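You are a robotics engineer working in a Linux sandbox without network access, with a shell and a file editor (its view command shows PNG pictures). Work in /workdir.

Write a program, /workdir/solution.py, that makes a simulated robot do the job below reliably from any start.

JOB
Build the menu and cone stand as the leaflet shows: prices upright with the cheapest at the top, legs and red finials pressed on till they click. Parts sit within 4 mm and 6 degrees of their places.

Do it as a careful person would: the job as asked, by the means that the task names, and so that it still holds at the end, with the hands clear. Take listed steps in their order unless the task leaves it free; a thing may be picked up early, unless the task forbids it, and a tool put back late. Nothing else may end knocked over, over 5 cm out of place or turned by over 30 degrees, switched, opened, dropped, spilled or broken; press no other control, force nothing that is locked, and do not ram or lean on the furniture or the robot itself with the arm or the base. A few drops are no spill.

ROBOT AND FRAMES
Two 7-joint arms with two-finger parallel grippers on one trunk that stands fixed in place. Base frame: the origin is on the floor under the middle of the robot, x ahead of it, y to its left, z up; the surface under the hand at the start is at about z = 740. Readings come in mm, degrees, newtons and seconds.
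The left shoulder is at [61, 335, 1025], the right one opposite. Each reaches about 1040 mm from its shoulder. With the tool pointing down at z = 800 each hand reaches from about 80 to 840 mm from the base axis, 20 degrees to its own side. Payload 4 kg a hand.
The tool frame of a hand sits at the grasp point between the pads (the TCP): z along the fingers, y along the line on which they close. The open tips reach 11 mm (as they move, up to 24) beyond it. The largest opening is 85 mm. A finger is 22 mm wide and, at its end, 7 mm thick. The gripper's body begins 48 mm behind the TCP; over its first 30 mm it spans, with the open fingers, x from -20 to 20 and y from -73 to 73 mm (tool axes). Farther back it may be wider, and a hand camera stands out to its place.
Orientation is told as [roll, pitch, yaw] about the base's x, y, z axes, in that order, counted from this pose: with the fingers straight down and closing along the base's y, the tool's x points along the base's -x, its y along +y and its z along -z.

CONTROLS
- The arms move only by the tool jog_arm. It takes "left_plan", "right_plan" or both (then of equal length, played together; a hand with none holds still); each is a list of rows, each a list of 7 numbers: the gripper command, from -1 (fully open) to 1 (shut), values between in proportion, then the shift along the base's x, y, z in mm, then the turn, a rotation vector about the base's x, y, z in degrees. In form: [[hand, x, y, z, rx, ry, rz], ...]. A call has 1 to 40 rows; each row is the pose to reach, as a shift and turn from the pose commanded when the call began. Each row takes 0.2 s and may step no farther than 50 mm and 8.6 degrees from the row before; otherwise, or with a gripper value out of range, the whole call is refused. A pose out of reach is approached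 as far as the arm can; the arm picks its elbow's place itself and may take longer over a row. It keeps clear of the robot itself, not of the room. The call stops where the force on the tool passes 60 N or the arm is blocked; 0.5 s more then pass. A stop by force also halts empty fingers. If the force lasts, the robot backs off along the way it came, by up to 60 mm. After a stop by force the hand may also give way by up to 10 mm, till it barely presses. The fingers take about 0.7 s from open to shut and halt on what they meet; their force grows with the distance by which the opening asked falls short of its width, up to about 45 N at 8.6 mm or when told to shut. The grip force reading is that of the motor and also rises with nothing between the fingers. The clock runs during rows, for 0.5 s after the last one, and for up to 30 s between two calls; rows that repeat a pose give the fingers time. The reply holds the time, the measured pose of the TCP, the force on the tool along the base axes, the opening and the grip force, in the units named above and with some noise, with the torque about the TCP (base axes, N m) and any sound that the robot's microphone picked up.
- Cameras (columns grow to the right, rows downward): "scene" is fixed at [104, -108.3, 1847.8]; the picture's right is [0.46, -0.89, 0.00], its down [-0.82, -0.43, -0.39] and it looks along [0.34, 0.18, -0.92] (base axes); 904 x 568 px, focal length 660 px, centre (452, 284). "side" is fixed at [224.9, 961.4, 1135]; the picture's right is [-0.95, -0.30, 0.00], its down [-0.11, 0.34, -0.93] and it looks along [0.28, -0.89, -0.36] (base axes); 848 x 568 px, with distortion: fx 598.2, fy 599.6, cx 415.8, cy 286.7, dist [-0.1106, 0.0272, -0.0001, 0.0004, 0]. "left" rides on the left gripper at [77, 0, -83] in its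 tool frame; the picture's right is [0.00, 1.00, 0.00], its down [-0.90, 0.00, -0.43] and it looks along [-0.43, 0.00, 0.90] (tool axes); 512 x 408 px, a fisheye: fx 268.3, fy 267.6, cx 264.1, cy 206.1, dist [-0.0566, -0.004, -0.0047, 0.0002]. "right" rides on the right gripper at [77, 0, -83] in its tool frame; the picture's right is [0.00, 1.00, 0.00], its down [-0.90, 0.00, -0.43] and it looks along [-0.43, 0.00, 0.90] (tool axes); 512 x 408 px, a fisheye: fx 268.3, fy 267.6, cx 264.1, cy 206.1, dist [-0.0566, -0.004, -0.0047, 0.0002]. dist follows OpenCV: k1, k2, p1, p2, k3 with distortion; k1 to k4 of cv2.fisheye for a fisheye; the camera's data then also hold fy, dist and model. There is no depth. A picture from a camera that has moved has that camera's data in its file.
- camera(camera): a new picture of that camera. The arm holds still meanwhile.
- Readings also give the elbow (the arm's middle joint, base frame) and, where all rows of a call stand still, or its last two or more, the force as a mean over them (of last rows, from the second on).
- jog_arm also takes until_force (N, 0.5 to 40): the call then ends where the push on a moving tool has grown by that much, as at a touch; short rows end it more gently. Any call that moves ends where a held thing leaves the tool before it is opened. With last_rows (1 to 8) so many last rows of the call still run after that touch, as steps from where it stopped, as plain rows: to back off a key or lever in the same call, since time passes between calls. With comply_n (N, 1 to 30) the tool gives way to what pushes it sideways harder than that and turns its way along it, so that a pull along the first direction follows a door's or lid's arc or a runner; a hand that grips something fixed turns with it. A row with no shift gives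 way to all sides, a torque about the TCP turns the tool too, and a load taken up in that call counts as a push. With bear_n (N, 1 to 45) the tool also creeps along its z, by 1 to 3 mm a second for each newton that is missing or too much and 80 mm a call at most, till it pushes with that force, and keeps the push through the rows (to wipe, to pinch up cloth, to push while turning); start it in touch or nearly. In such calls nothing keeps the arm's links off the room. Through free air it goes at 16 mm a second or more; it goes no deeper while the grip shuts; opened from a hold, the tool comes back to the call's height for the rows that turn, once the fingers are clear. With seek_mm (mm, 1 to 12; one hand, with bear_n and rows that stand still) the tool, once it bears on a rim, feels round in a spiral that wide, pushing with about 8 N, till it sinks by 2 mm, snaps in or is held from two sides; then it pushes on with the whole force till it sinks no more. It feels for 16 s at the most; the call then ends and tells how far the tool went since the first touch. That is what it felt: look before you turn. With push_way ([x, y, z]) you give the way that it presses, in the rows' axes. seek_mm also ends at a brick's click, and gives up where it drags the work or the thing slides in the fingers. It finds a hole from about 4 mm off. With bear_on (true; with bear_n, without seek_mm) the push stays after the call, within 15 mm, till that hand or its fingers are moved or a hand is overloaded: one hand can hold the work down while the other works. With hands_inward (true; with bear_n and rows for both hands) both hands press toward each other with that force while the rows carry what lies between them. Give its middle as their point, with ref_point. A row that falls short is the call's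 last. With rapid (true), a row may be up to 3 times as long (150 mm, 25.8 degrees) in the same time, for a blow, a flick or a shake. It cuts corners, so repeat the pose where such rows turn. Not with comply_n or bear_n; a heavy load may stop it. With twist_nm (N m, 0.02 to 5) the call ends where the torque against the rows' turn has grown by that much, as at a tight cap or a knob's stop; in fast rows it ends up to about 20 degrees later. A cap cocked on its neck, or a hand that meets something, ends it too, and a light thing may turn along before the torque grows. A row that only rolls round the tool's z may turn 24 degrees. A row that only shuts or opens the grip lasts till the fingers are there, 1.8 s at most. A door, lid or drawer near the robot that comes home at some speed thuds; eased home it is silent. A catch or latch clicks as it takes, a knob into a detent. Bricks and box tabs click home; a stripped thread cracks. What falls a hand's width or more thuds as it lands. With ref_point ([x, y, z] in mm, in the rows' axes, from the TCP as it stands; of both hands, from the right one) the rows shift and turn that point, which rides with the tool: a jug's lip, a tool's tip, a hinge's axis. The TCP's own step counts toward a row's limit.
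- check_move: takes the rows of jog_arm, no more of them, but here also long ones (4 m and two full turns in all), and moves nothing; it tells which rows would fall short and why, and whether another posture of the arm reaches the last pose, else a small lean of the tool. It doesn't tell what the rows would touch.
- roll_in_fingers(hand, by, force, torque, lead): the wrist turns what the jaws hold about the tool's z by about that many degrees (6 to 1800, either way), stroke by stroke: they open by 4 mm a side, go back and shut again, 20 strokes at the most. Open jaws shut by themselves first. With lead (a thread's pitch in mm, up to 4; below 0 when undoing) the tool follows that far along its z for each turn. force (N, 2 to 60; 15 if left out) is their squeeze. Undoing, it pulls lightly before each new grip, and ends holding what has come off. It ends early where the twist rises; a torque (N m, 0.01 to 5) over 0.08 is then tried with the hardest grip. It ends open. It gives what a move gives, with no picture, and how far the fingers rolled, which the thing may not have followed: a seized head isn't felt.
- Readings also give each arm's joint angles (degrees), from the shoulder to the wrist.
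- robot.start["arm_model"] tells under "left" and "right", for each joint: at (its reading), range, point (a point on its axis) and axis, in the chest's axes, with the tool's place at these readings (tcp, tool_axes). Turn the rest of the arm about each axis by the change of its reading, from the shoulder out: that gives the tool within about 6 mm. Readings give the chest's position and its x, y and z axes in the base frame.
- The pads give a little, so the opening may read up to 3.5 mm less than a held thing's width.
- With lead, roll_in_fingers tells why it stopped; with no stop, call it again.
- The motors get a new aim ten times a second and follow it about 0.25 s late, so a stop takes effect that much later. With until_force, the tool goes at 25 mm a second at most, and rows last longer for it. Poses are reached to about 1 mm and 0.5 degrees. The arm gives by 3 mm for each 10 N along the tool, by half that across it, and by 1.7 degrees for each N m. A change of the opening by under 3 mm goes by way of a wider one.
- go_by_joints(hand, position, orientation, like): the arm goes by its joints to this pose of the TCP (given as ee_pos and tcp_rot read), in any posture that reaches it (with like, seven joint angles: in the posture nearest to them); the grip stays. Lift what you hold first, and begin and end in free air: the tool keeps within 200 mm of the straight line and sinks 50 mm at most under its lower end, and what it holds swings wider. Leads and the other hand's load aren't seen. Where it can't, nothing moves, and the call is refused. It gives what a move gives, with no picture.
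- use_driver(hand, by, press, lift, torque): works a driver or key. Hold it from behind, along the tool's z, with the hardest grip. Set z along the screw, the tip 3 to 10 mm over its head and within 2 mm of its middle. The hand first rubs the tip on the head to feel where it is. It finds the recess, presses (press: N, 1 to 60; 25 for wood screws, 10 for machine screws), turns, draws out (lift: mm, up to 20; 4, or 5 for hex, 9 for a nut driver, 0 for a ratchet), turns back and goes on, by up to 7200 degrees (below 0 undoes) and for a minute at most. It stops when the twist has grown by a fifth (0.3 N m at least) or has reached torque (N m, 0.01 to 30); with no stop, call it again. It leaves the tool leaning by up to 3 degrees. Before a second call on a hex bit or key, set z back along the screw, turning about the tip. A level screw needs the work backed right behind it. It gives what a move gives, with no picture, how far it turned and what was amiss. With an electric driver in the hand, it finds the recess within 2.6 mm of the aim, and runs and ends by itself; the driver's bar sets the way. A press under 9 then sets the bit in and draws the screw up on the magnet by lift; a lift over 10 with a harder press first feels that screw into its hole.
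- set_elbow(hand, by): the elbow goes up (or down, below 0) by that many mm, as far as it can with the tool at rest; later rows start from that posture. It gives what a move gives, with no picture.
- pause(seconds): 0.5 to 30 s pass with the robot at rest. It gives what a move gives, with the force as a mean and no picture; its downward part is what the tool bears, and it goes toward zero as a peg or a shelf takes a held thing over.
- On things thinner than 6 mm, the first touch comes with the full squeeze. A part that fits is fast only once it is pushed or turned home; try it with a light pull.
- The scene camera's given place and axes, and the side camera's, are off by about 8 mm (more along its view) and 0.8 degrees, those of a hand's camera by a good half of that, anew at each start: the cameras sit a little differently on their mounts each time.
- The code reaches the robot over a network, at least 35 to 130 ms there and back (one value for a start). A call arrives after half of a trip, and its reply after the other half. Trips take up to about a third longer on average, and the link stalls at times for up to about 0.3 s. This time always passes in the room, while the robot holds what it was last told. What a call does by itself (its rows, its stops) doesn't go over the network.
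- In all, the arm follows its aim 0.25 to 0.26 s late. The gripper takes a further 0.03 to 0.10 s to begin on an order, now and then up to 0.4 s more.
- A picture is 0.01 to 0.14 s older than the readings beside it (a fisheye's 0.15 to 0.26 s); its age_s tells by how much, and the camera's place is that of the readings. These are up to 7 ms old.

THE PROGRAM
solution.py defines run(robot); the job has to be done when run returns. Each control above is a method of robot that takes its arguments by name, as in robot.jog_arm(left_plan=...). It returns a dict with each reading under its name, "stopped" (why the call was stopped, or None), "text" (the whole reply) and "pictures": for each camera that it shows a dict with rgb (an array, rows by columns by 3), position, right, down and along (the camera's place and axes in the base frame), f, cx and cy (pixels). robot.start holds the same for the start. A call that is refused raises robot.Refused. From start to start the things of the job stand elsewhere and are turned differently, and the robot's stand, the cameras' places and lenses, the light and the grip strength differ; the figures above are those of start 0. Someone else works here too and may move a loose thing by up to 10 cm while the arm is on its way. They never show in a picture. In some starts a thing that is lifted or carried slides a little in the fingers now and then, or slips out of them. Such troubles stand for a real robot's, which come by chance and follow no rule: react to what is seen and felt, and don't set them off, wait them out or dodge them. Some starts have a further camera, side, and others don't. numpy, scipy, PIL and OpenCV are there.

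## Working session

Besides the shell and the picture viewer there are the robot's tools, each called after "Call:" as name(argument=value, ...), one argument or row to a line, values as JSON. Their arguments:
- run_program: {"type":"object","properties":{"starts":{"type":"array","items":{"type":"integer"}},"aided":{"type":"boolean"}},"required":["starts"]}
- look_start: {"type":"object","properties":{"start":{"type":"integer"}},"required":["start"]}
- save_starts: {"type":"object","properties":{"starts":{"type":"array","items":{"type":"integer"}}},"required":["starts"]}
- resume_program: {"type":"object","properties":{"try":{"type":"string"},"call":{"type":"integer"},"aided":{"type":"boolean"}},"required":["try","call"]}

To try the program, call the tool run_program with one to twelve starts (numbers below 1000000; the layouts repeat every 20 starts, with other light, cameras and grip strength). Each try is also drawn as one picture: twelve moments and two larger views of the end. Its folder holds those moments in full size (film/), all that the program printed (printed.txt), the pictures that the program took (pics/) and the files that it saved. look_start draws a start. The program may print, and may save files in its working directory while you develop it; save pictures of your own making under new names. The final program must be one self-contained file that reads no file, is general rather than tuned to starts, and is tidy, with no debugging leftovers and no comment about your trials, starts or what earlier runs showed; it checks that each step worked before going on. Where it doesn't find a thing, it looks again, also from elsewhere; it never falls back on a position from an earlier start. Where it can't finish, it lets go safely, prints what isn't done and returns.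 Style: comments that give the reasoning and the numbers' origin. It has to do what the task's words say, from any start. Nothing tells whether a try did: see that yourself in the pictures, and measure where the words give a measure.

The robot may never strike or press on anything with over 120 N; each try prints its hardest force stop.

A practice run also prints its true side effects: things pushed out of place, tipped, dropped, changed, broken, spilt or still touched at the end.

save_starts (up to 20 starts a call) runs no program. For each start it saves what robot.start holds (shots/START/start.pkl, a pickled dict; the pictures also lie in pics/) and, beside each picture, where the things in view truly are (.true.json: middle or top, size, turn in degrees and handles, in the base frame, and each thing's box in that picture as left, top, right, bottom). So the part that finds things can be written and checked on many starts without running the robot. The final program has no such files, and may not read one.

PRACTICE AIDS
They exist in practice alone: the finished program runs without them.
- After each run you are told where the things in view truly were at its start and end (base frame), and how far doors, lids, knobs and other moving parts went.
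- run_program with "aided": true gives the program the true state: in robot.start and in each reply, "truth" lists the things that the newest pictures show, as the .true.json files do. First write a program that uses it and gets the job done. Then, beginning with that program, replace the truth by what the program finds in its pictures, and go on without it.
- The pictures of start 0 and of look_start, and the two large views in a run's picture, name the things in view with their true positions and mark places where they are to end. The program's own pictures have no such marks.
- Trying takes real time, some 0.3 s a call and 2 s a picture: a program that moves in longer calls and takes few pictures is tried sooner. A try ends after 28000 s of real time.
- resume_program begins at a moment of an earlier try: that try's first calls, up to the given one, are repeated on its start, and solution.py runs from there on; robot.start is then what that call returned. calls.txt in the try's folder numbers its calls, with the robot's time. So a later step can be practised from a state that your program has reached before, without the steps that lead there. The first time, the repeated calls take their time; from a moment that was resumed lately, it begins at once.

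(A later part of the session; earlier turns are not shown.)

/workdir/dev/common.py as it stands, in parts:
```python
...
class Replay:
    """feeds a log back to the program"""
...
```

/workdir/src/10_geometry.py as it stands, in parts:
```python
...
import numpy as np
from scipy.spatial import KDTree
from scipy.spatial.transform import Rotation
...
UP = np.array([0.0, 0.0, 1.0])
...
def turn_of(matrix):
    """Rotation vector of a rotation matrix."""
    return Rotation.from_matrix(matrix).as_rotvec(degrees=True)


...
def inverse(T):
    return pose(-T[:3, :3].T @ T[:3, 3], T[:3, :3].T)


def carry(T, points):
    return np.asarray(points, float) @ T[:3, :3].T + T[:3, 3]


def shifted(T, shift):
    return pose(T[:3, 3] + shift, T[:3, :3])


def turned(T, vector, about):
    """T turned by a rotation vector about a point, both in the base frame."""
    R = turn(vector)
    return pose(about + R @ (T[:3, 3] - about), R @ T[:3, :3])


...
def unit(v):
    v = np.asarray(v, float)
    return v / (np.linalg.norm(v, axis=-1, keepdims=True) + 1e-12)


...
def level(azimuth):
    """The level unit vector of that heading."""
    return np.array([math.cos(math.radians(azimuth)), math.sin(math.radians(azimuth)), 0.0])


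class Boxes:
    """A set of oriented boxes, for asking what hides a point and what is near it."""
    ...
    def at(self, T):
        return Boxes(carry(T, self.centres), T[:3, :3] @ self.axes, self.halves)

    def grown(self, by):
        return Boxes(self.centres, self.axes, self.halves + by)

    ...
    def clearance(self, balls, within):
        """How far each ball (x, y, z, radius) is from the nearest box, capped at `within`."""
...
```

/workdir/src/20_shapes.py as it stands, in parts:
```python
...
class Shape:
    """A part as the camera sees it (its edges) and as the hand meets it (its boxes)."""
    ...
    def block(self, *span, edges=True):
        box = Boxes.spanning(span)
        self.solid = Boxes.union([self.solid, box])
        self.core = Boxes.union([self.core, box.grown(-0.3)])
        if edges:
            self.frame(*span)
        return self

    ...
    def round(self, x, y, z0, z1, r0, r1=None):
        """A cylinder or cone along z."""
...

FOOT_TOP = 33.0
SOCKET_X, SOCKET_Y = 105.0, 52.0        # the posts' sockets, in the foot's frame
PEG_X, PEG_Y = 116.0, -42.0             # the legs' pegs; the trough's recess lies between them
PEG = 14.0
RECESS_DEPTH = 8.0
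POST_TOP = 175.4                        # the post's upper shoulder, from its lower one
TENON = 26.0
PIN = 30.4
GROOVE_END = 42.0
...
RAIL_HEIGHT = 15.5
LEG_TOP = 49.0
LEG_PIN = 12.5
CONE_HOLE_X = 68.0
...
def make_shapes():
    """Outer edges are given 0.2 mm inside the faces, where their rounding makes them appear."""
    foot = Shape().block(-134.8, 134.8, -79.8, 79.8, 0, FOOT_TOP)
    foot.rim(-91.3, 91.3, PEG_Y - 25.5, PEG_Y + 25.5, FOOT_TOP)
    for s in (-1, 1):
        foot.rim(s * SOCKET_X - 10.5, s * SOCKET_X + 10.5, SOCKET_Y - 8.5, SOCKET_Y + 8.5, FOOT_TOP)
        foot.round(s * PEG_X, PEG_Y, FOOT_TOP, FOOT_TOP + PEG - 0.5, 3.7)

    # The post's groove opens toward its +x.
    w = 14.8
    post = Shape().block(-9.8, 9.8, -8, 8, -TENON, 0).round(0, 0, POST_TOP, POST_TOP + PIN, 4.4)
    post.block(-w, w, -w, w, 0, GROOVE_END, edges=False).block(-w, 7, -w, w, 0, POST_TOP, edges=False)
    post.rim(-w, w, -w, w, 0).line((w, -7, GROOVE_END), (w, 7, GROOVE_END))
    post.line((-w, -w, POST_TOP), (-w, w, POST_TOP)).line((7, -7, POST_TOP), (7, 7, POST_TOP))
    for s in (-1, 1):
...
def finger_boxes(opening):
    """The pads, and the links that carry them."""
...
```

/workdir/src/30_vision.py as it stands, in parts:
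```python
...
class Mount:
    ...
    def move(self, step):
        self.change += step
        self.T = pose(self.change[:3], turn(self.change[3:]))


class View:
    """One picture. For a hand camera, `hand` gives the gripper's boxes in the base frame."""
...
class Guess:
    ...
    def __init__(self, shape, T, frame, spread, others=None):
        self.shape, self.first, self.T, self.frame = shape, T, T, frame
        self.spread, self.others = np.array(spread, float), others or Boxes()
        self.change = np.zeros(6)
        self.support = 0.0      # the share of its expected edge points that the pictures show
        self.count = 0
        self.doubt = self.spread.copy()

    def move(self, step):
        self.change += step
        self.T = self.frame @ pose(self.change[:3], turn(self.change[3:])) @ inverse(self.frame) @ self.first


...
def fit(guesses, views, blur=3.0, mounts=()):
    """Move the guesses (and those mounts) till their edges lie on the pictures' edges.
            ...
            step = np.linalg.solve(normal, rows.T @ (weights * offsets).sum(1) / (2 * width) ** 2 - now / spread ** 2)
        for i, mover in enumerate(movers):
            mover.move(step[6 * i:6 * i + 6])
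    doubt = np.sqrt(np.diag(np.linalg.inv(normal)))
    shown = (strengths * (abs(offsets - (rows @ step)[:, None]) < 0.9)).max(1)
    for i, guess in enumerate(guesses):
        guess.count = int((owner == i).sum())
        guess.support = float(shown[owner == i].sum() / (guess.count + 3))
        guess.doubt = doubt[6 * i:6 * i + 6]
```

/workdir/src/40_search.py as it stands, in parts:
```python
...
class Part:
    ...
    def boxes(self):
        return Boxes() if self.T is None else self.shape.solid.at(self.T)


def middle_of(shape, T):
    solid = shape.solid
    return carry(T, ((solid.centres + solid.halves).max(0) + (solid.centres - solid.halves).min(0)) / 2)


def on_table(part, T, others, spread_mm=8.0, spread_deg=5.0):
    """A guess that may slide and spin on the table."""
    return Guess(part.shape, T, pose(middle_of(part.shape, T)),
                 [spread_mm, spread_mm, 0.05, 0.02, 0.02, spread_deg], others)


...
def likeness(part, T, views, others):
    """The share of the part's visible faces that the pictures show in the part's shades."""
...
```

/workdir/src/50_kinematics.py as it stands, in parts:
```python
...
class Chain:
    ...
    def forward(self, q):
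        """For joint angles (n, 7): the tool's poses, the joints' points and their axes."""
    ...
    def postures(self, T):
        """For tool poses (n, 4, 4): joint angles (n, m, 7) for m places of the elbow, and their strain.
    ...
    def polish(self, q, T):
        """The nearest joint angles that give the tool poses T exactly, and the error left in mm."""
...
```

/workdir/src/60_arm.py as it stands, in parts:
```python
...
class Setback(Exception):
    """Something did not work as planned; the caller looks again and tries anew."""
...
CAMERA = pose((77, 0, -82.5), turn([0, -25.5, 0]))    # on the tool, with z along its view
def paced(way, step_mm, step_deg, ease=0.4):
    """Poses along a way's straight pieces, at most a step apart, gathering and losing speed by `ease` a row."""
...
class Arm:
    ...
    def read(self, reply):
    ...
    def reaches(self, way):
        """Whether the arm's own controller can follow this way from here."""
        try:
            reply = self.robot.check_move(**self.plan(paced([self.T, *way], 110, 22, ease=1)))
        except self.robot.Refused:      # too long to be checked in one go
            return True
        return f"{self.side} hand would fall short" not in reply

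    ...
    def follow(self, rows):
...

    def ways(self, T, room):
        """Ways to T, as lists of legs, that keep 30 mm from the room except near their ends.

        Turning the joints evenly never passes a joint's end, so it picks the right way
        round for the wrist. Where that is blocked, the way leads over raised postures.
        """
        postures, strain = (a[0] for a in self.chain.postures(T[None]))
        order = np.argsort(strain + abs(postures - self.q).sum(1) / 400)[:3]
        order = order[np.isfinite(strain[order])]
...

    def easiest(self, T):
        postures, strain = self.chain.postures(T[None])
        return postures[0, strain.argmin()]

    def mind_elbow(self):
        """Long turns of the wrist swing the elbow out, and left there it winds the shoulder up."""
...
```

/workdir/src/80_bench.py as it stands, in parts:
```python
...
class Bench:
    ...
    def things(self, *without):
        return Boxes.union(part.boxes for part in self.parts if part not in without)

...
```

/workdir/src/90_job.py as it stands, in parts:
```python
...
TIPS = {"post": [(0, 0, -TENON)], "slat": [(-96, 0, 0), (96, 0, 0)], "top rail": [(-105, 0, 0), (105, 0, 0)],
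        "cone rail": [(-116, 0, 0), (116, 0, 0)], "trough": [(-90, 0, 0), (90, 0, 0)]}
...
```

```bash
cd /workdir && cat >> dev/common.py <<'EOF'

def restore(R,s,cls=None):
    b=(cls or Bench)(R)
    for p,(n,T,seat,g) in zip(b.parts,s['parts']): p.T,p.seat,p.gripped=T,seat,g
    for a,(T,q,o,ask,l,h,m) in zip(b.arms,s['arms']):
        a.T,a.q,a.opening,a.asked,a.hold=T,q,o,ask,h;a.load=None if l is None else b.parts[l];a.mount.move(m)
    return b,b.arms[s['side']=='right']
def view_at(R,n,arm):
    p=R.log[n][2]['pictures'][arm.side];p={**p,'rgb':cv2.imdecode(p['jpg'],1),'position':(arm.T@CAMERA)[:3,3]}
    return View(p,arm.mount,finger_boxes(arm.opening).grown(1).at(arm.T))
EOF
cat > dev/t2.py <<'EOF'
exec(open('/workdir/dev/common.py').read())
for run in ('008_start0','008_start3'):
    R=Replay(run);S=pickle.load(open(f'/workdir/dev/snaps_{run}.pkl','rb'))
    for s in S:
        if s['tag']=='noway':
            b,arm=restore(R,s);room=Boxes(*s['room']);T=s['T']
            po,st=(a[0] for a in arm.chain.postures(T[None]));o=np.argsort(st+abs(po-arm.q).sum(1)/400)[:3]
            g,e=arm.chain.polish(po[o],np.tile(T,(3,1,1)));print(run,s['n'],arm.q,st[o],e);print(g,arm.clearance(g,room,32),arm.clearance(arm.q[None],room,32))
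    last=None
    for s in S:
        if s['tag']=='hold':
            b,arm=restore(R,s)
            if arm.load is not last_part if last else True: pass
            k=s['arms'][s['side']=='right'][4]
            if last!=k: first=arm.hold;print();print(arm.load.name[:9].ljust(9),end='');last=k
            else:
                tips=np.array(TIPS.get(arm.load.kind,[(0,0,0)]),float)
                d=carry(inverse(first)@arm.hold,tips)-tips
                print(' |',*[f'{x:.1f}' for x in d.mean(0)],f'{turn_of((inverse(first)@arm.hold)[:3,:3])[1]:.1f}d',end='')
            last_part=None
    print()
EOF
python3 dev/t2.py
```

```text
008_start0 563 [ 17.3  37.4 -16.1  97.6 -19.3  35.5  74.1] [0.   0.05 0.05] [0. 0. 0.]
[[  1.44  51.2   -0.01  67.5  -27.59  57.28  87.75]
 [ -7.32  52.9  -18.69  66.97  -9.76  54.22  76.91]
 [ 10.46  51.81  18.78  68.04 -43.59  62.84  96.64]] [32. 32. 32.] [10.97]

post      | -0.6 -0.5 0.0 0.2d | -0.9 -0.4 -0.1 0.3d | -0.9 -0.3 -0.2 0.3d | -0.1 -0.1 0.1 -0.1d
post      | -0.0 -0.7 -0.2 0.0d | -0.1 -1.0 -0.3 -0.1d | -0.2 -1.1 -0.3 -0.1d
pink slat | 0.0 0.9 0.2 0.2d | -1.1 1.6 -2.7 -0.4d | -1.8 1.6 -4.4 -0.5d
brown sla | 0.6 0.8 1.6 0.5d | 0.7 0.7 1.0 0.4d | 0.6 0.7 1.0 0.5d | 1.1 0.7 0.7 0.4d
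purple sl | 1.2 1.0 1.6 0.5d | 1.0 1.6 0.5 0.9d | 0.5 1.5 -0.7 1.5d
orange sl | 0.3 0.6 0.8 -0.5d | -0.8 1.1 -1.8 -0.9d | -1.6 1.6 -3.4 -0.9d
yellow sl | 2.2 0.6 2.3 0.7d | 1.1 1.6 0.3 1.0d | 1.9 1.5 0.5 2.0d
white sla | 1.0 0.9 0.8 -0.1d | 1.5 1.4 0.5 0.5d | 2.3 1.5 0.9 1.5d | 1.7 1.4 -1.7 1.6d
top rail  | -0.5 0.8 -1.5 0.5d | 0.3 0.9 -0.7 -0.2d | 0.5 0.9 -0.5 -0.3d
finial    | -0.7 0.3 0.3 -0.0d | -0.9 0.7 0.5 -0.0d | -1.3 0.8 0.9 -0.0d
finial    | -0.4 0.9 0.8 -0.0d | -0.6 0.9 0.9 -0.0d | -0.5 0.8 1.0 -0.0d
leg       | 0.1 0.6 -1.1 -0.4d | -0.1 0.8 -1.1 -0.1d | -0.1 0.6 -1.1 -0.1d | -0.2 0.7 -0.9 -0.2d
leg       | 0.1 0.9 0.7 -0.2d | -0.1 0.8 0.9 -0.3d | -0.1 0.7 1.0 -0.3d | -0.1 0.7 1.1 -0.3d
trough    | -0.2 0.5 -1.2 0.1d | -0.3 0.7 -0.8 -0.0d | -0.4 0.8 -0.7 -0.1d | -0.3 0.8 -0.6 -0.1d
cone      | -0.9 0.9 -0.5 0.4d | -0.7 0.6 -0.6 0.5d | -0.4 0.9 -0.6 0.3d | 19.2 0.0 1.6 -12.1d | 22.2 1.5 -1.3 -10.3d | 22.6 1.4 -1.4 -10.2d | 22.4 1.5 -1.6 -10.0d
008_start3 375 [ 50.6  48.  -18.7  71.   42.2  59.2 -86.1] [0.05 0.   0.2 ] [0. 0. 0.]
[[ 11.45  34.95 -22.61  56.63  -7.35  78.81  58.73]
 [ 22.04  33.1    0.01  57.25 -21.51  80.88  66.78]
 [  3.27  38.79 -43.13  56.15   7.19  78.72  50.4 ]] [32. 32. 32.] [32.]

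post      | -0.2 0.2 0.0 0.4d | -0.2 0.0 -0.2 0.2d | 0.4 -0.5 -2.7 -0.0d | 0.5 -0.6 -3.2 -0.1d
post      | -0.4 -0.4 0.2 0.2d | -0.7 -0.3 -0.2 0.2d | -0.7 -0.3 -0.2 0.1d | -0.4 -0.3 -0.4 0.1d
pink slat | -0.6 0.7 -1.2 -0.5d | -0.4 1.0 -1.7 -0.5d | -0.1 0.9 -1.5 -0.1d
brown sla | 0.9 0.3 1.7 0.8d | 1.8 0.5 1.6 0.9d | 1.8 0.5 1.9 0.9d | 1.8 0.3 2.8 1.1d
purple sl | 0.6 0.7 -4.1 -1.4d | 1.0 1.0 -6.5 -1.7d | 0.9 1.1 -7.2 -1.3d | 1.9 0.8 -8.0 -1.7d
orange sl | -0.4 0.2 -1.5 -0.2d | -0.3 0.1 -1.5 0.0d | -0.7 0.3 -2.1 -0.4d
yellow sl | 1.0 0.9 1.5 1.0d | 2.1 1.0 0.3 1.1d | 2.1 0.9 0.1 1.5d | 1.6 1.0 -0.1 2.0d
white sla | 0.9 0.8 0.9 0.6d | 2.3 0.9 0.7 0.9d | 2.6 0.9 0.8 1.4d | 2.5 0.9 0.5 1.3d
top rail 
finial    | -0.2 0.4 0.5 -0.0d | -0.5 0.5 0.6 -0.0d | -0.3 0.5 0.4 -0.0d
finial    | -0.2 1.0 0.2 -0.0d | -0.5 1.1 0.9 -0.0d | 0.1 1.0 -0.2 0.0d
leg       | 0.6 0.4 -2.0 2.1d | 0.8 0.2 -2.8 2.6d | 1.0 0.3 -2.8 2.7d | 1.0 0.2 -3.0 2.7d
leg       | 0.2 0.6 -0.8 1.9d | 0.1 0.6 -2.3 2.1d | 0.6 0.6 -3.5 2.4d
trough    | 0.3 0.6 -0.9 -0.1d | -0.1 0.4 -0.3 -0.3d | 0.1 0.3 -0.1 -0.4d | 0.4 0.4 -0.3 -0.5d
cone rail | 0.2 0.4 0.4 -0.1d | 0.4 0.5 0.5 -0.2d | 0.4 0.4 0.6 -0.2d | 0.4 0.5 0.6 -0.2d
cone      | -2.1 0.0 -0.5 0.8d | -2.0 0.2 -0.3 1.0d | -2.2 0.2 -0.4 1.1d | 39.3 0.0 10.5 -24.3d | 46.4 1.3 13.4 -23.4d | 46.7 1.3 13.7 -23.4d | 46.7 1.3 13.7 -23.6d
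cone      | -1.7 0.4 -0.5 1.1d | -1.5 1.4 3.3 1.9d | -2.1 1.7 3.6 2.5d
```

```bash
cd /workdir && cat > dev/t2.py <<'EOF'
exec(open('/workdir/dev/common.py').read())
run='008_start3'
R=Replay(run);S=pickle.load(open(f'/workdir/dev/snaps_{run}.pkl','rb'))
s=[s for s in S if s['tag']=='noway'][0]
b,arm=restore(R,s);room=Boxes(*s['room']);T=s['T']
print(arm.chain.limits.T)
_c=arm.clearance
def c(q,room,w):
    l=_c(q,room,w);i=l.argmin();print(len(q),i,round(l[i]),q[i].round(),arm.chain.forward(q[i:i+1])[0][0,:3,3].round());return l
arm.clearance=c
print(list(arm.ways(T,room))[:0])
print(b.arms[0].T[:3,3],b.arms[0].q)
EOF
python3 dev/t2.py
```

```text
[[-175. -126. -175.    2. -175. -117. -175.]
 [ 175.  126.  175.  145.  175.  117.  175.]]
41 17 -10 [ 34.  42. -20.  65.  21.  68. -25.] [527.  81. 952.]
43 16 -11 [ 40.  42. -12.  66.  18.  67. -28.] [522.  75. 940.]
39 20 -10 [ 26.  43. -32.  63.  24.  69. -14.] [536.  77. 971.]
54 18 -10 [ 38.  36. -22.  70.  26.  70. -44.] [484.  79. 996.]
56 19 -10 [ 41.  35. -15.  70.  22.  71. -41.] [485.  66. 994.]
52 17 -11 [ 36.  37. -27.  70.  30.  70. -48.] [481.  92. 994.]
49 28 -1 [ 30.  31. -23.  68.  15.  75. -14.] [ 478.   49. 1045.]
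51 34 -1 [32. 31. -9. 65.  1. 77.  8.] [ 493.   29. 1047.]
47 5 0 [ 49.  37. -21.  75.  38.  66. -83.] [445. 131. 979.]
50 11 -10 [ 39.  41. -20.  63.  27.  71. -47.] [518.  92. 976.]
51 9 -10 [ 44.  42. -14.  65.  28.  69. -53.] [515.  96. 955.]
48 11 -11 [ 35.  42. -27.  63.  30.  72. -46.] [516. 102. 982.]
58 5 0 [ 49.  37. -21.  75.  38.  66. -83.] [445. 131. 979.]
60 5 0 [ 49.  37. -21.  75.  38.  66. -83.] [445. 131. 979.]
56 5 0 [ 49.  37. -21.  75.  38.  66. -83.] [445. 131. 979.]
57 4 1 [ 49.  37. -21.  72.  38.  69. -82.] [452. 133. 995.]
59 4 1 [ 49.  37. -21.  72.  38.  69. -82.] [452. 133. 995.]
55 4 1 [ 49.  37. -21.  72.  38.  69. -82.] [452. 133. 995.]
63 36 -46 [-25. -11. -78. 141.  -3.  50.   7.] [ 139. -226.  901.]
[]
[ 329.3  519.5 1080.3] [-15.5   2.   20.9  98.2  -0.8  79.5   1.3]
```

```bash
cd /workdir && python3 - <<'EOF'
import re
def sub(f,a,b,c=1):
    s=open(f).read(); assert a in s,(f,a); open(f,'w').write(s.replace(a,b) if c==0 else s.replace(a,b,c))
f='src/20_shapes.py'
sub(f,'FOOT_TOP = 33.0','FOOT_TOP = 34.0')
sub(f,'PEG = 14.0','PEG = 12.5')
sub(f,'RECESS_DEPTH = 8.0','RECESS_DEPTH = 4.0')
sub(f,'POST_TOP = 175.4 ','POST_TOP = 175.7 ')
sub(f,'PIN = 30.4','PIN = 30.2')
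sub(f,'LEG_TOP = 49.0','LEG_TOP = 49.5')
sub(f,'LEG_PIN = 12.5','LEG_PIN = 12.2')
sub(f,'foot = Shape().block(-134.8, 134.8, -79.8, 79.8, 0, FOOT_TOP)','foot = Shape().block(-134.8, 134.8, -79.8, 79.8, 0, FOOT_TOP - 0.7)')
sub(f,'PEG_Y + 25.5, FOOT_TOP)','PEG_Y + 25.5, FOOT_TOP - 0.5)')
sub(f,'SOCKET_Y + 8.5, FOOT_TOP)','SOCKET_Y + 8.5, FOOT_TOP - 0.5)')
sub(f,'FOOT_TOP, FOOT_TOP + PEG - 0.5, 3.7)','FOOT_TOP - 0.5, FOOT_TOP + PEG, 3.7)')
sub('src/10_geometry.py','from scipy.spatial import KDTree','from scipy.sparse.csgraph import dijkstra\nfrom scipy.spatial import KDTree')

f='src/60_arm.py'
s=open(f).read()
a=s.index('    def ways(self, T, room):'); b=s.index('    def easiest(self, T):')
s=s[:a]+'''    def stopovers(self, q, tool):
        """Postures above that one, straight up and drawn in toward the shoulder, where the reach is better."""
        inward = unit((self.chain.shoulder - tool[:3, 3]) * [1, 1, 0])
        tools = np.array([shifted(tool, by * (UP + lean * inward)) for by in (70, 160, 280) for lean in (0, 0.7)])
        postures, errors = self.chain.polish(np.tile(q, (len(tools), 1)), tools)
        return postures[(errors < 2) & np.isfinite(self.chain.strain(postures))]

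    def ways(self, T, room, margin):
        """Ways to T, shortest first, as lists of legs. They keep `margin` from the room, except over their ends.

        Turning the joints evenly never passes a joint's end, so it picks the right way
        round for the wrist. Where that is blocked, the way leads over raised postures.
        """
        postures, strain = (a[0] for a in self.chain.postures(T[None]))
        order = np.argsort(strain + abs(postures - self.q).sum(1) / 400)[:2]
        order = order[np.isfinite(strain[order])]
        if not len(order):
            return
        goals, errors = self.chain.polish(postures[order], np.tile(T, (len(order), 1, 1)))
        goals = goals[errors < 2]
        if not len(goals):
            return
        halfway = (self.q + goals[0]) / 2
        nodes = np.concatenate([[self.q], goals, self.stopovers(self.q, self.T), self.stopovers(goals[0], T),
                                self.stopovers(halfway, self.chain.forward(halfway[None])[0][0])])
        places = self.chain.forward(nodes)[0][:, :3, 3]
        # A leg's length is counted in rows: 44 mm or 7 degrees each, and 3 more to start and stop.
        lengths = 3 + np.maximum(np.linalg.norm(places[:, None] - places, axis=2) / 44,
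                                 np.linalg.norm(nodes[:, None] - nodes, axis=2) / 7)
        at_ends = self.clearance(nodes[:2], room, margin)

        @functools.lru_cache(None)
        def leg(i, j):
            q = np.linspace(nodes[i], nodes[j], int(abs(nodes[j] - nodes[i]).max() / 3) + 5)
            tools = self.chain.forward(q)[0]
            aside = np.linalg.norm(tools[:, None, :2, 3] - places[:2, :2], axis=2)
            needed = np.minimum((at_ends + 0.1 * aside).min(1), margin) - 2
            return list(tools) if (self.clearance(q, room, margin) > needed).all() else None

        while True:
            far, before = dijkstra(lengths, indices=0, return_predecessors=True)
            stops = [1 + int(far[1:1 + len(goals)].argmin())]
            if np.isinf(far[stops[0]]):
                return
            while stops[0]:
                stops.insert(0, int(before[stops[0]]))
            pairs = list(zip(stops, stops[1:]))
            blocked = next((pair for pair in pairs if leg(*pair) is None), None)
            if blocked is None:
                legs = [list(leg(*pair)) for pair in pairs]
                legs[0][0], legs[-1][-1] = self.T, T
                yield legs
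                blocked = max(pairs, key=lengths.__getitem__)
            lengths[blocked] = np.inf

    def travel(self, T, room, then=()):
        """To T by a free way, if from there the arm can also reach the poses of `then`."""
        for margin in (32, 14):
            for legs in itertools.islice(self.ways(T, room, margin), 3):
                if self.reaches([tool for leg in legs for tool in leg] + list(then)):
                    self.follow([row for leg in legs for row in paced(leg, 44, 7.6)])
                    return self.mind_elbow()
        raise Setback(f"the {self.side} arm finds no way")

'''+s[b:]
open(f,'w').write(s)
EOF
cat > dev/t2.py <<'EOF'
exec(open('/workdir/dev/common.py').read())
for run in ('008_start0','008_start3'):
    R=Replay(run);S=pickle.load(open(f'/workdir/dev/snaps_{run}.pkl','rb'))
    s=[s for s in S if s['tag']=='noway'][0]
    b,arm=restore(R,s);room=Boxes(*s['room']);T=s['T'];t=time.time()
    for legs in itertools.islice(arm.ways(T,room,32),3): print([l[-1][:3,3].round() for l in legs],round(time.time()-t,2))
import json
print(json.dumps(json.load(open('/workdir/shots/0/pics/000_scene.true.json'))['things'][3]))
EOF
python3 dev/t2.py; ls shots/0/pics
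```

```text
[array([ 393.,  -53., 1024.]), array([ 587., -216., 1015.]), array([ 696., -192.,  855.])] 0.41
[array([441., -13., 934.]), array([ 427., -155., 1139.]), array([ 696., -192.,  855.])] 0.53
[array([441., -13., 934.]), array([ 427., -155., 1139.]), array([ 696., -192.,  855.])] 0.54
[array([ 474.,  168., 1045.]), array([ 534.,   69., 1126.]), array([ 566.,   -3., 1091.])] 0.54
[array([ 474.,  168., 1045.]), array([ 384.,  -57., 1246.]), array([ 566.,   -3., 1091.])] 0.59
[array([ 474.,  168., 1045.]), array([ 534.,   69., 1126.]), array([ 566.,   -3., 1091.])] 0.61
{"name": "white price slat", "centre": [422.0, 376.0, 751.0], "size": [193.0, 12.0, 22.0], "yaw": -90.0, "tilt": 0, "foot_top_z": [740.0, 762.0], "box": [252, 228, 347, 283]}
000_left.json
000_left.png
000_left.true.json
000_right.json
000_right.png
000_right.true.json
000_scene.json
000_scene.png
000_scene.true.json
000_side.json
000_side.png
000_side.true.json
```

```bash
cd /workdir && cat > dev/t2.py <<'EOF'
exec(open('/workdir/dev/common.py').read())
rng=np.random.default_rng(0)
run=sys.argv[1]
R=Replay(run);S=[s for s in pickle.load(open(f'/workdir/dev/snaps_{run}.pkl','rb')) if s['tag']=='pic']
for s,s2 in zip(S[12:],S[13:]):
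    b,arm=restore(R,s)
    if arm.load or s2['n']-s['n']!=3 or s2['arms'][s['side']=='right'][4] is not None: continue
    b2,arm2=restore(R,s2);arm2.mount=arm.mount
    v=view_at(R,s['n'],arm)
    arm.mount.cloth=None;view_at(R,*[(x['n'],restore(R,x)[1]) for x in S if x['side']==s['side']][0])
    x=[x for x in S if x['side']==s['side']][1];v0=view_at(R,x['n'],restore(R,x)[1]);v0.shades;arm.mount.cloth=v0.mount.cloth
    part=min((p for p in b.parts if p.seat is None),key=lambda p:p.boxes.clearance(np.r_[arm.T[:3,3]+10*arm.T[:3,2]-90*UP,0][None],500)[0])
    o=b.things(part)
    def mark(T):
        g=on_table(part,T,o);fit([g],[v],4);return g,likeness(part,g.T,[v],o)
    g,l=mark(part.T);out=[]
    for k in range(10):
        T=turned(shifted(part.T,rng.uniform(8,60)*level(rng.uniform(0,360))),rng.normal(0,8)*UP,middle_of(part.shape,part.T))
        g2,l2=mark(T)
        if np.linalg.norm(middle_of(part.shape,g2.T)-middle_of(part.shape,g.T))>2: out.append((round(g2.support,2),round(l2,2)))
    print(s['n'],part.name,g.change[[0,1,5]].round(1),round(g.support,2),g.count,round(l,2),'| wrong',sorted(out,key=lambda x:-x[0]*x[1])[:2])
EOF
python3 dev/t2.py 008_start0 > /tmp/a & python3 dev/t2.py 008_start3 > /tmp/b; wait; cat /tmp/a /tmp/b
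```

```text
61 post [-0.9  0.9  0.1] 0.92 182 0.94 | wrong [(0.66, 0.8), (0.48, 0.81)]
104 post [-1.2  0.3  0. ] 0.92 209 0.94 | wrong [(0.46, 0.7), (0.38, 0.64)]
143 pink slat [ 0.5 -0.5 -0. ] 0.94 191 0.94 | wrong [(0.54, 0.33), (0.18, 0.59)]
176 brown slat [-1.3  1.2  0.2] 0.76 191 0.88 | wrong [(0.71, 0.83), (0.12, 0.49)]
213 purple slat [ 0.2 -0.4 -0.1] 0.84 194 0.96 | wrong [(0.76, 0.89), (0.24, 0.73)]
246 orange slat [-1.2  0.9  0. ] 0.95 173 0.89 | wrong [(0.89, 0.84), (0.18, 0.12)]
278 yellow slat [-0.7  0.4 -0.1] 0.96 184 0.99 | wrong [(0.15, 0.7), (0.13, 0.7)]
311 white slat [ 0.1  0.3 -0. ] 0.96 182 0.95 | wrong [(0.27, 0.4), (0.17, 0.61)]
349 top rail [-0.9 -0.  -0. ] 0.68 181 0.87 | wrong [(0.56, 0.86), (0.55, 0.81)]
382 finial [0.  1.4 0. ] 0.86 33 0.98 | wrong [(0.19, 0.8), (0.0, 0.0)]
417 finial [-0.   1.1  0. ] 0.86 36 0.98 | wrong [(0.06, 0.12), (0.15, 0.03)]
451 leg [ 0.1 -0.   0. ] 0.71 84 0.8 | wrong [(0.22, 0.45), (0.08, 0.24)]
490 leg [-0.6  0.6 -0. ] 0.67 86 0.78 | wrong [(0.06, 0.38), (0.07, 0.18)]
529 trough [-2.6  0.1  0.9] 0.92 105 0.87 | wrong [(0.83, 0.82), (0.58, 0.31)]
570 cone [-0.2  0.5  0.1] 0.93 95 0.87 | wrong [(0.4, 0.79), (0.3, 0.63)]
604 cone [ 2.4 -5.6  1.7] 0.39 122 0.76 | wrong [(0.31, 0.79), (0.31, 0.56)]
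636 cone [-0.2  0.2 -0. ] 0.91 98 0.9 | wrong [(0.28, 0.75), (0.28, 0.75)]
62 post [-0.4  0.1  0. ] 0.9 199 0.91 | wrong [(0.47, 0.61), (0.26, 0.79)]
105 post [-0.9  0.5  0.1] 0.92 185 0.93 | wrong [(0.43, 0.67), (0.29, 0.7)]
148 pink slat [ 0.6 -0.8  0. ] 0.94 111 0.94 | wrong [(0.24, 0.67), (0.09, 0.35)]
183 brown slat [-0.  -0.7 -0. ] 0.8 124 0.95 | wrong [(0.16, 0.62), (0.15, 0.42)]
222 purple slat [-0.9  1.  -0. ] 0.85 118 0.98 | wrong [(0.82, 0.98), (0.42, 0.27)]
259 orange slat [-0.  0.  0.] 0.94 109 0.92 | wrong [(0.17, 0.64), (0.12, 0.4)]
294 yellow slat [-0.4  0.3 -0.1] 0.95 106 0.98 | wrong [(0.71, 0.59), (0.28, 0.63)]
327 white slat [ 0.6 -1.3 -0. ] 0.94 106 0.97 | wrong [(0.6, 0.38), (0.18, 0.63)]
366 top rail [-0.6  0.1 -0.2] 0.7 205 0.81 | wrong [(0.61, 0.84), (0.19, 0.72)]
381 finial [ 0.9  0.1 -0. ] 0.86 34 0.98 | wrong [(0.09, 0.13), (0.01, 0.0)]
421 finial [-0.3  0.8  0. ] 0.85 33 0.98 | wrong [(0.17, 0.03), (0.02, 0.0)]
459 leg [ 0.8 -0.2  0. ] 0.75 81 0.82 | wrong [(0.19, 0.46), (0.12, 0.31)]
497 leg [-0.2  0.8  0. ] 0.7 83 0.78 | wrong [(0.09, 0.3), (0.06, 0.14)]
532 trough [-0.1  0.5 -0.1] 0.94 118 0.88 | wrong [(0.82, 0.84), (0.53, 0.3)]
570 cone rail [ 0.1 -0.7  0. ] 0.94 269 0.7 | wrong [(0.14, 0.51), (0.14, 0.51)]
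607 cone [0.1 0.  0.4] 0.94 108 0.88 | wrong [(0.4, 0.8), (0.39, 0.81)]
635 cone [0.6 0.8 0.2] 0.34 85 0.41 | wrong [(0.28, 0.36), (0.23, 0.42)]
665 cone [-0.2  0.   0.2] 0.94 115 0.9 | wrong [(0.36, 0.45), (0.16, 0.48)]
```

```bash
cd /workdir && python3 - <<'EOF'
def sub(f,a,b,c=1):
    s=open(f).read(); assert a in s,(f,a); open(f,'w').write(s.replace(a,b,c))
f='src/30_vision.py'
sub(f,'''        guess.doubt = doubt[6 * i:6 * i + 6]
''','''        guess.doubt = doubt[6 * i:6 * i + 6]
        own, prior = rows[owner == i, 6 * i:6 * i + 6], np.diag(guess.spread ** -2.0)
        guess.firmness = float(eigh((own.T * shown[owner == i]) @ own + prior, own.T @ own + prior)[0][0])
''')
sub(f,'''        self.count = 0
''','''        self.firmness = 0.0     # the same for its weakest direction: a slat's sides fit also when its ends don't
        self.count = 0
''')
sub('src/10_geometry.py','from scipy.sparse','from scipy.linalg import eigh\nfrom scipy.sparse')
sub('dev/t2.py','out.append((round(g2.support,2),round(l2,2)))','out.append((round(g2.firmness,2),round(l2,2),round(g2.support,2)))')
sub('dev/t2.py','round(g.support,2),g.count','round(g.support,2),round(g.firmness,2),g.doubt[:2].max().round(1),g.count')
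sub('dev/t2.py',"    for k in range(10):\n","    for k in range(16):\n")
sub('dev/t2.py',"        g2,l2=mark(T)\n","        if k>7: T=shifted(part.T,rng.uniform(8,60)*rng.choice([-1,1])*unit(part.T[:3,2 if part.kind in('post','cone') else 0]*[1,1,0]))\n        g2,l2=mark(T)\n")
EOF
python3 dev/t2.py 008_start0 > /tmp/a & python3 dev/t2.py 008_start3 > /tmp/b; wait; cat /tmp/a /tmp/b | cut -c1-110
```

```text
61 post [-0.9  0.9  0.1] 0.92 0.83 0.3 182 0.94 | wrong [(0.24, 0.94, 0.75), (0.24, 0.81, 0.48)]
104 post [-1.2  0.3  0. ] 0.92 0.9 0.3 209 0.94 | wrong [(0.25, 0.93, 0.73), (0.21, 0.93, 0.74)]
143 pink slat [ 0.5 -0.5 -0. ] 0.94 0.93 0.5 191 0.94 | wrong [(0.95, 0.95, 0.93), (0.01, 0.95, 0.9)]
176 brown slat [-1.3  1.2  0.2] 0.76 0.75 0.5 191 0.88 | wrong [(0.48, 0.82, 0.67), (0.27, 0.82, 0.6)]
213 purple slat [ 0.2 -0.4 -0.1] 0.84 0.82 0.4 194 0.96 | wrong [(0.09, 0.19, 0.11), (0.01, 0.92, 0.79)]
246 orange slat [-1.2  0.9  0. ] 0.95 0.95 0.5 173 0.89 | wrong [(0.05, 0.9, 0.93), (0.04, 0.9, 0.93)]
278 yellow slat [-0.7  0.4 -0.1] 0.96 0.97 0.5 184 0.99 | wrong [(0.26, 0.78, 0.76), (0.16, 0.66, 0.18)]
311 white slat [ 0.1  0.3 -0. ] 0.96 0.97 0.5 182 0.95 | wrong [(0.04, 0.96, 0.94), (0.03, 0.96, 0.94)]
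349 top rail [-0.9 -0.  -0. ] 0.68 0.69 0.3 181 0.87 | wrong [(0.26, 0.81, 0.57), (0.21, 0.86, 0.56)]
382 finial [0.  1.4 0. ] 0.86 0.93 0.2 33 0.98 | wrong [(0.17, 0.68, 0.2), (0.01, 0.0, 0.01)]
417 finial [-0.   1.1  0. ] 0.86 0.92 0.2 36 0.98 | wrong [(0.12, 0.67, 0.15), (0.06, 0.39, 0.1)]
451 leg [ 0.1 -0.   0. ] 0.71 0.61 0.2 84 0.8 | wrong [(0.2, 0.49, 0.19), (0.14, 0.61, 0.2)]
490 leg [-0.6  0.6 -0. ] 0.67 0.59 0.2 86 0.78 | wrong [(0.11, 0.5, 0.13), (0.11, 0.5, 0.13)]
529 trough [-2.6  0.1  0.9] 0.92 0.94 0.3 105 0.87 | wrong [(0.36, 0.82, 0.83), (0.36, 0.82, 0.83)]
570 cone [-0.2  0.5  0.1] 0.93 0.95 0.1 95 0.87 | wrong [(0.28, 0.75, 0.4), (0.22, 0.63, 0.28)]
604 cone [ 2.4 -5.6  1.7] 0.39 0.3 0.2 122 0.76 | wrong [(0.25, 0.77, 0.39), (0.14, 0.68, 0.22)]
636 cone [-0.2  0.2 -0. ] 0.91 0.88 0.1 98 0.9 | wrong [(0.41, 0.83, 0.54), (0.25, 0.79, 0.32)]
62 post [-0.4  0.1  0. ] 0.9 0.76 0.3 199 0.91 | wrong [(0.25, 0.91, 0.77), (0.18, 0.91, 0.78)]
105 post [-0.9  0.5  0.1] 0.92 0.91 0.3 185 0.93 | wrong [(0.26, 0.94, 0.75), (0.26, 0.94, 0.75)]
148 pink slat [ 0.6 -0.8  0. ] 0.94 0.95 0.5 111 0.94 | wrong [(0.97, 0.95, 0.92), (0.03, 0.86, 0.84)]
183 brown slat [-0.  -0.7 -0. ] 0.8 0.71 0.5 124 0.95 | wrong [(0.06, 0.37, 0.09), (0.05, 0.38, 0.09)]
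222 purple slat [-0.9  1.  -0. ] 0.85 0.84 0.5 118 0.98 | wrong [(0.41, 0.81, 0.7), (0.31, 0.78, 0.67)]
259 orange slat [-0.  0.  0.] 0.94 0.95 0.5 109 0.92 | wrong [(0.97, 0.97, 0.93), (0.05, 0.95, 0.92)]
294 yellow slat [-0.4  0.3 -0.1] 0.95 0.97 0.5 106 0.98 | wrong [(0.16, 0.64, 0.18), (0.12, 0.62, 0.27)]
327 white slat [ 0.6 -1.3 -0. ] 0.94 0.96 0.5 106 0.97 | wrong [(0.05, 0.97, 0.9), (0.04, 0.97, 0.91)]
366 top rail [-0.6  0.1 -0.2] 0.7 0.71 0.3 205 0.81 | wrong [(0.25, 0.81, 0.61), (0.23, 0.84, 0.62)]
381 finial [ 0.9  0.1 -0. ] 0.86 0.93 0.2 34 0.98 | wrong [(0.07, 0.45, 0.1), (0.11, 0.01, 0.11)]
421 finial [-0.3  0.8  0. ] 0.85 0.92 0.2 33 0.98 | wrong [(0.06, 0.05, 0.08), (0.06, 0.04, 0.08)]
459 leg [ 0.8 -0.2  0. ] 0.75 0.64 0.2 81 0.82 | wrong [(0.2, 0.62, 0.18), (0.21, 0.49, 0.2)]
497 leg [-0.2  0.8  0. ] 0.7 0.64 0.2 83 0.78 | wrong [(0.12, 0.51, 0.19), (0.1, 0.44, 0.12)]
532 trough [-0.1  0.5 -0.1] 0.94 0.96 0.2 118 0.88 | wrong [(0.29, 0.84, 0.82), (0.12, 0.57, 0.18)]
570 cone rail [ 0.1 -0.7  0. ] 0.94 0.91 0.1 269 0.7 | wrong [(0.33, 0.52, 0.57), (0.19, 0.67, 0.5)]
607 cone [0.1 0.  0.4] 0.94 0.96 0.1 108 0.88 | wrong [(0.43, 0.74, 0.53), (0.21, 0.7, 0.35)]
635 cone [0.6 0.8 0.2] 0.34 0.26 0.2 85 0.41 | wrong [(0.41, 0.46, 0.35), (0.37, 0.5, 0.32)]
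665 cone [-0.2  0.   0.2] 0.94 0.96 0.1 115 0.9 | wrong [(0.39, 0.82, 0.5), (0.26, 0.87, 0.39)]
```

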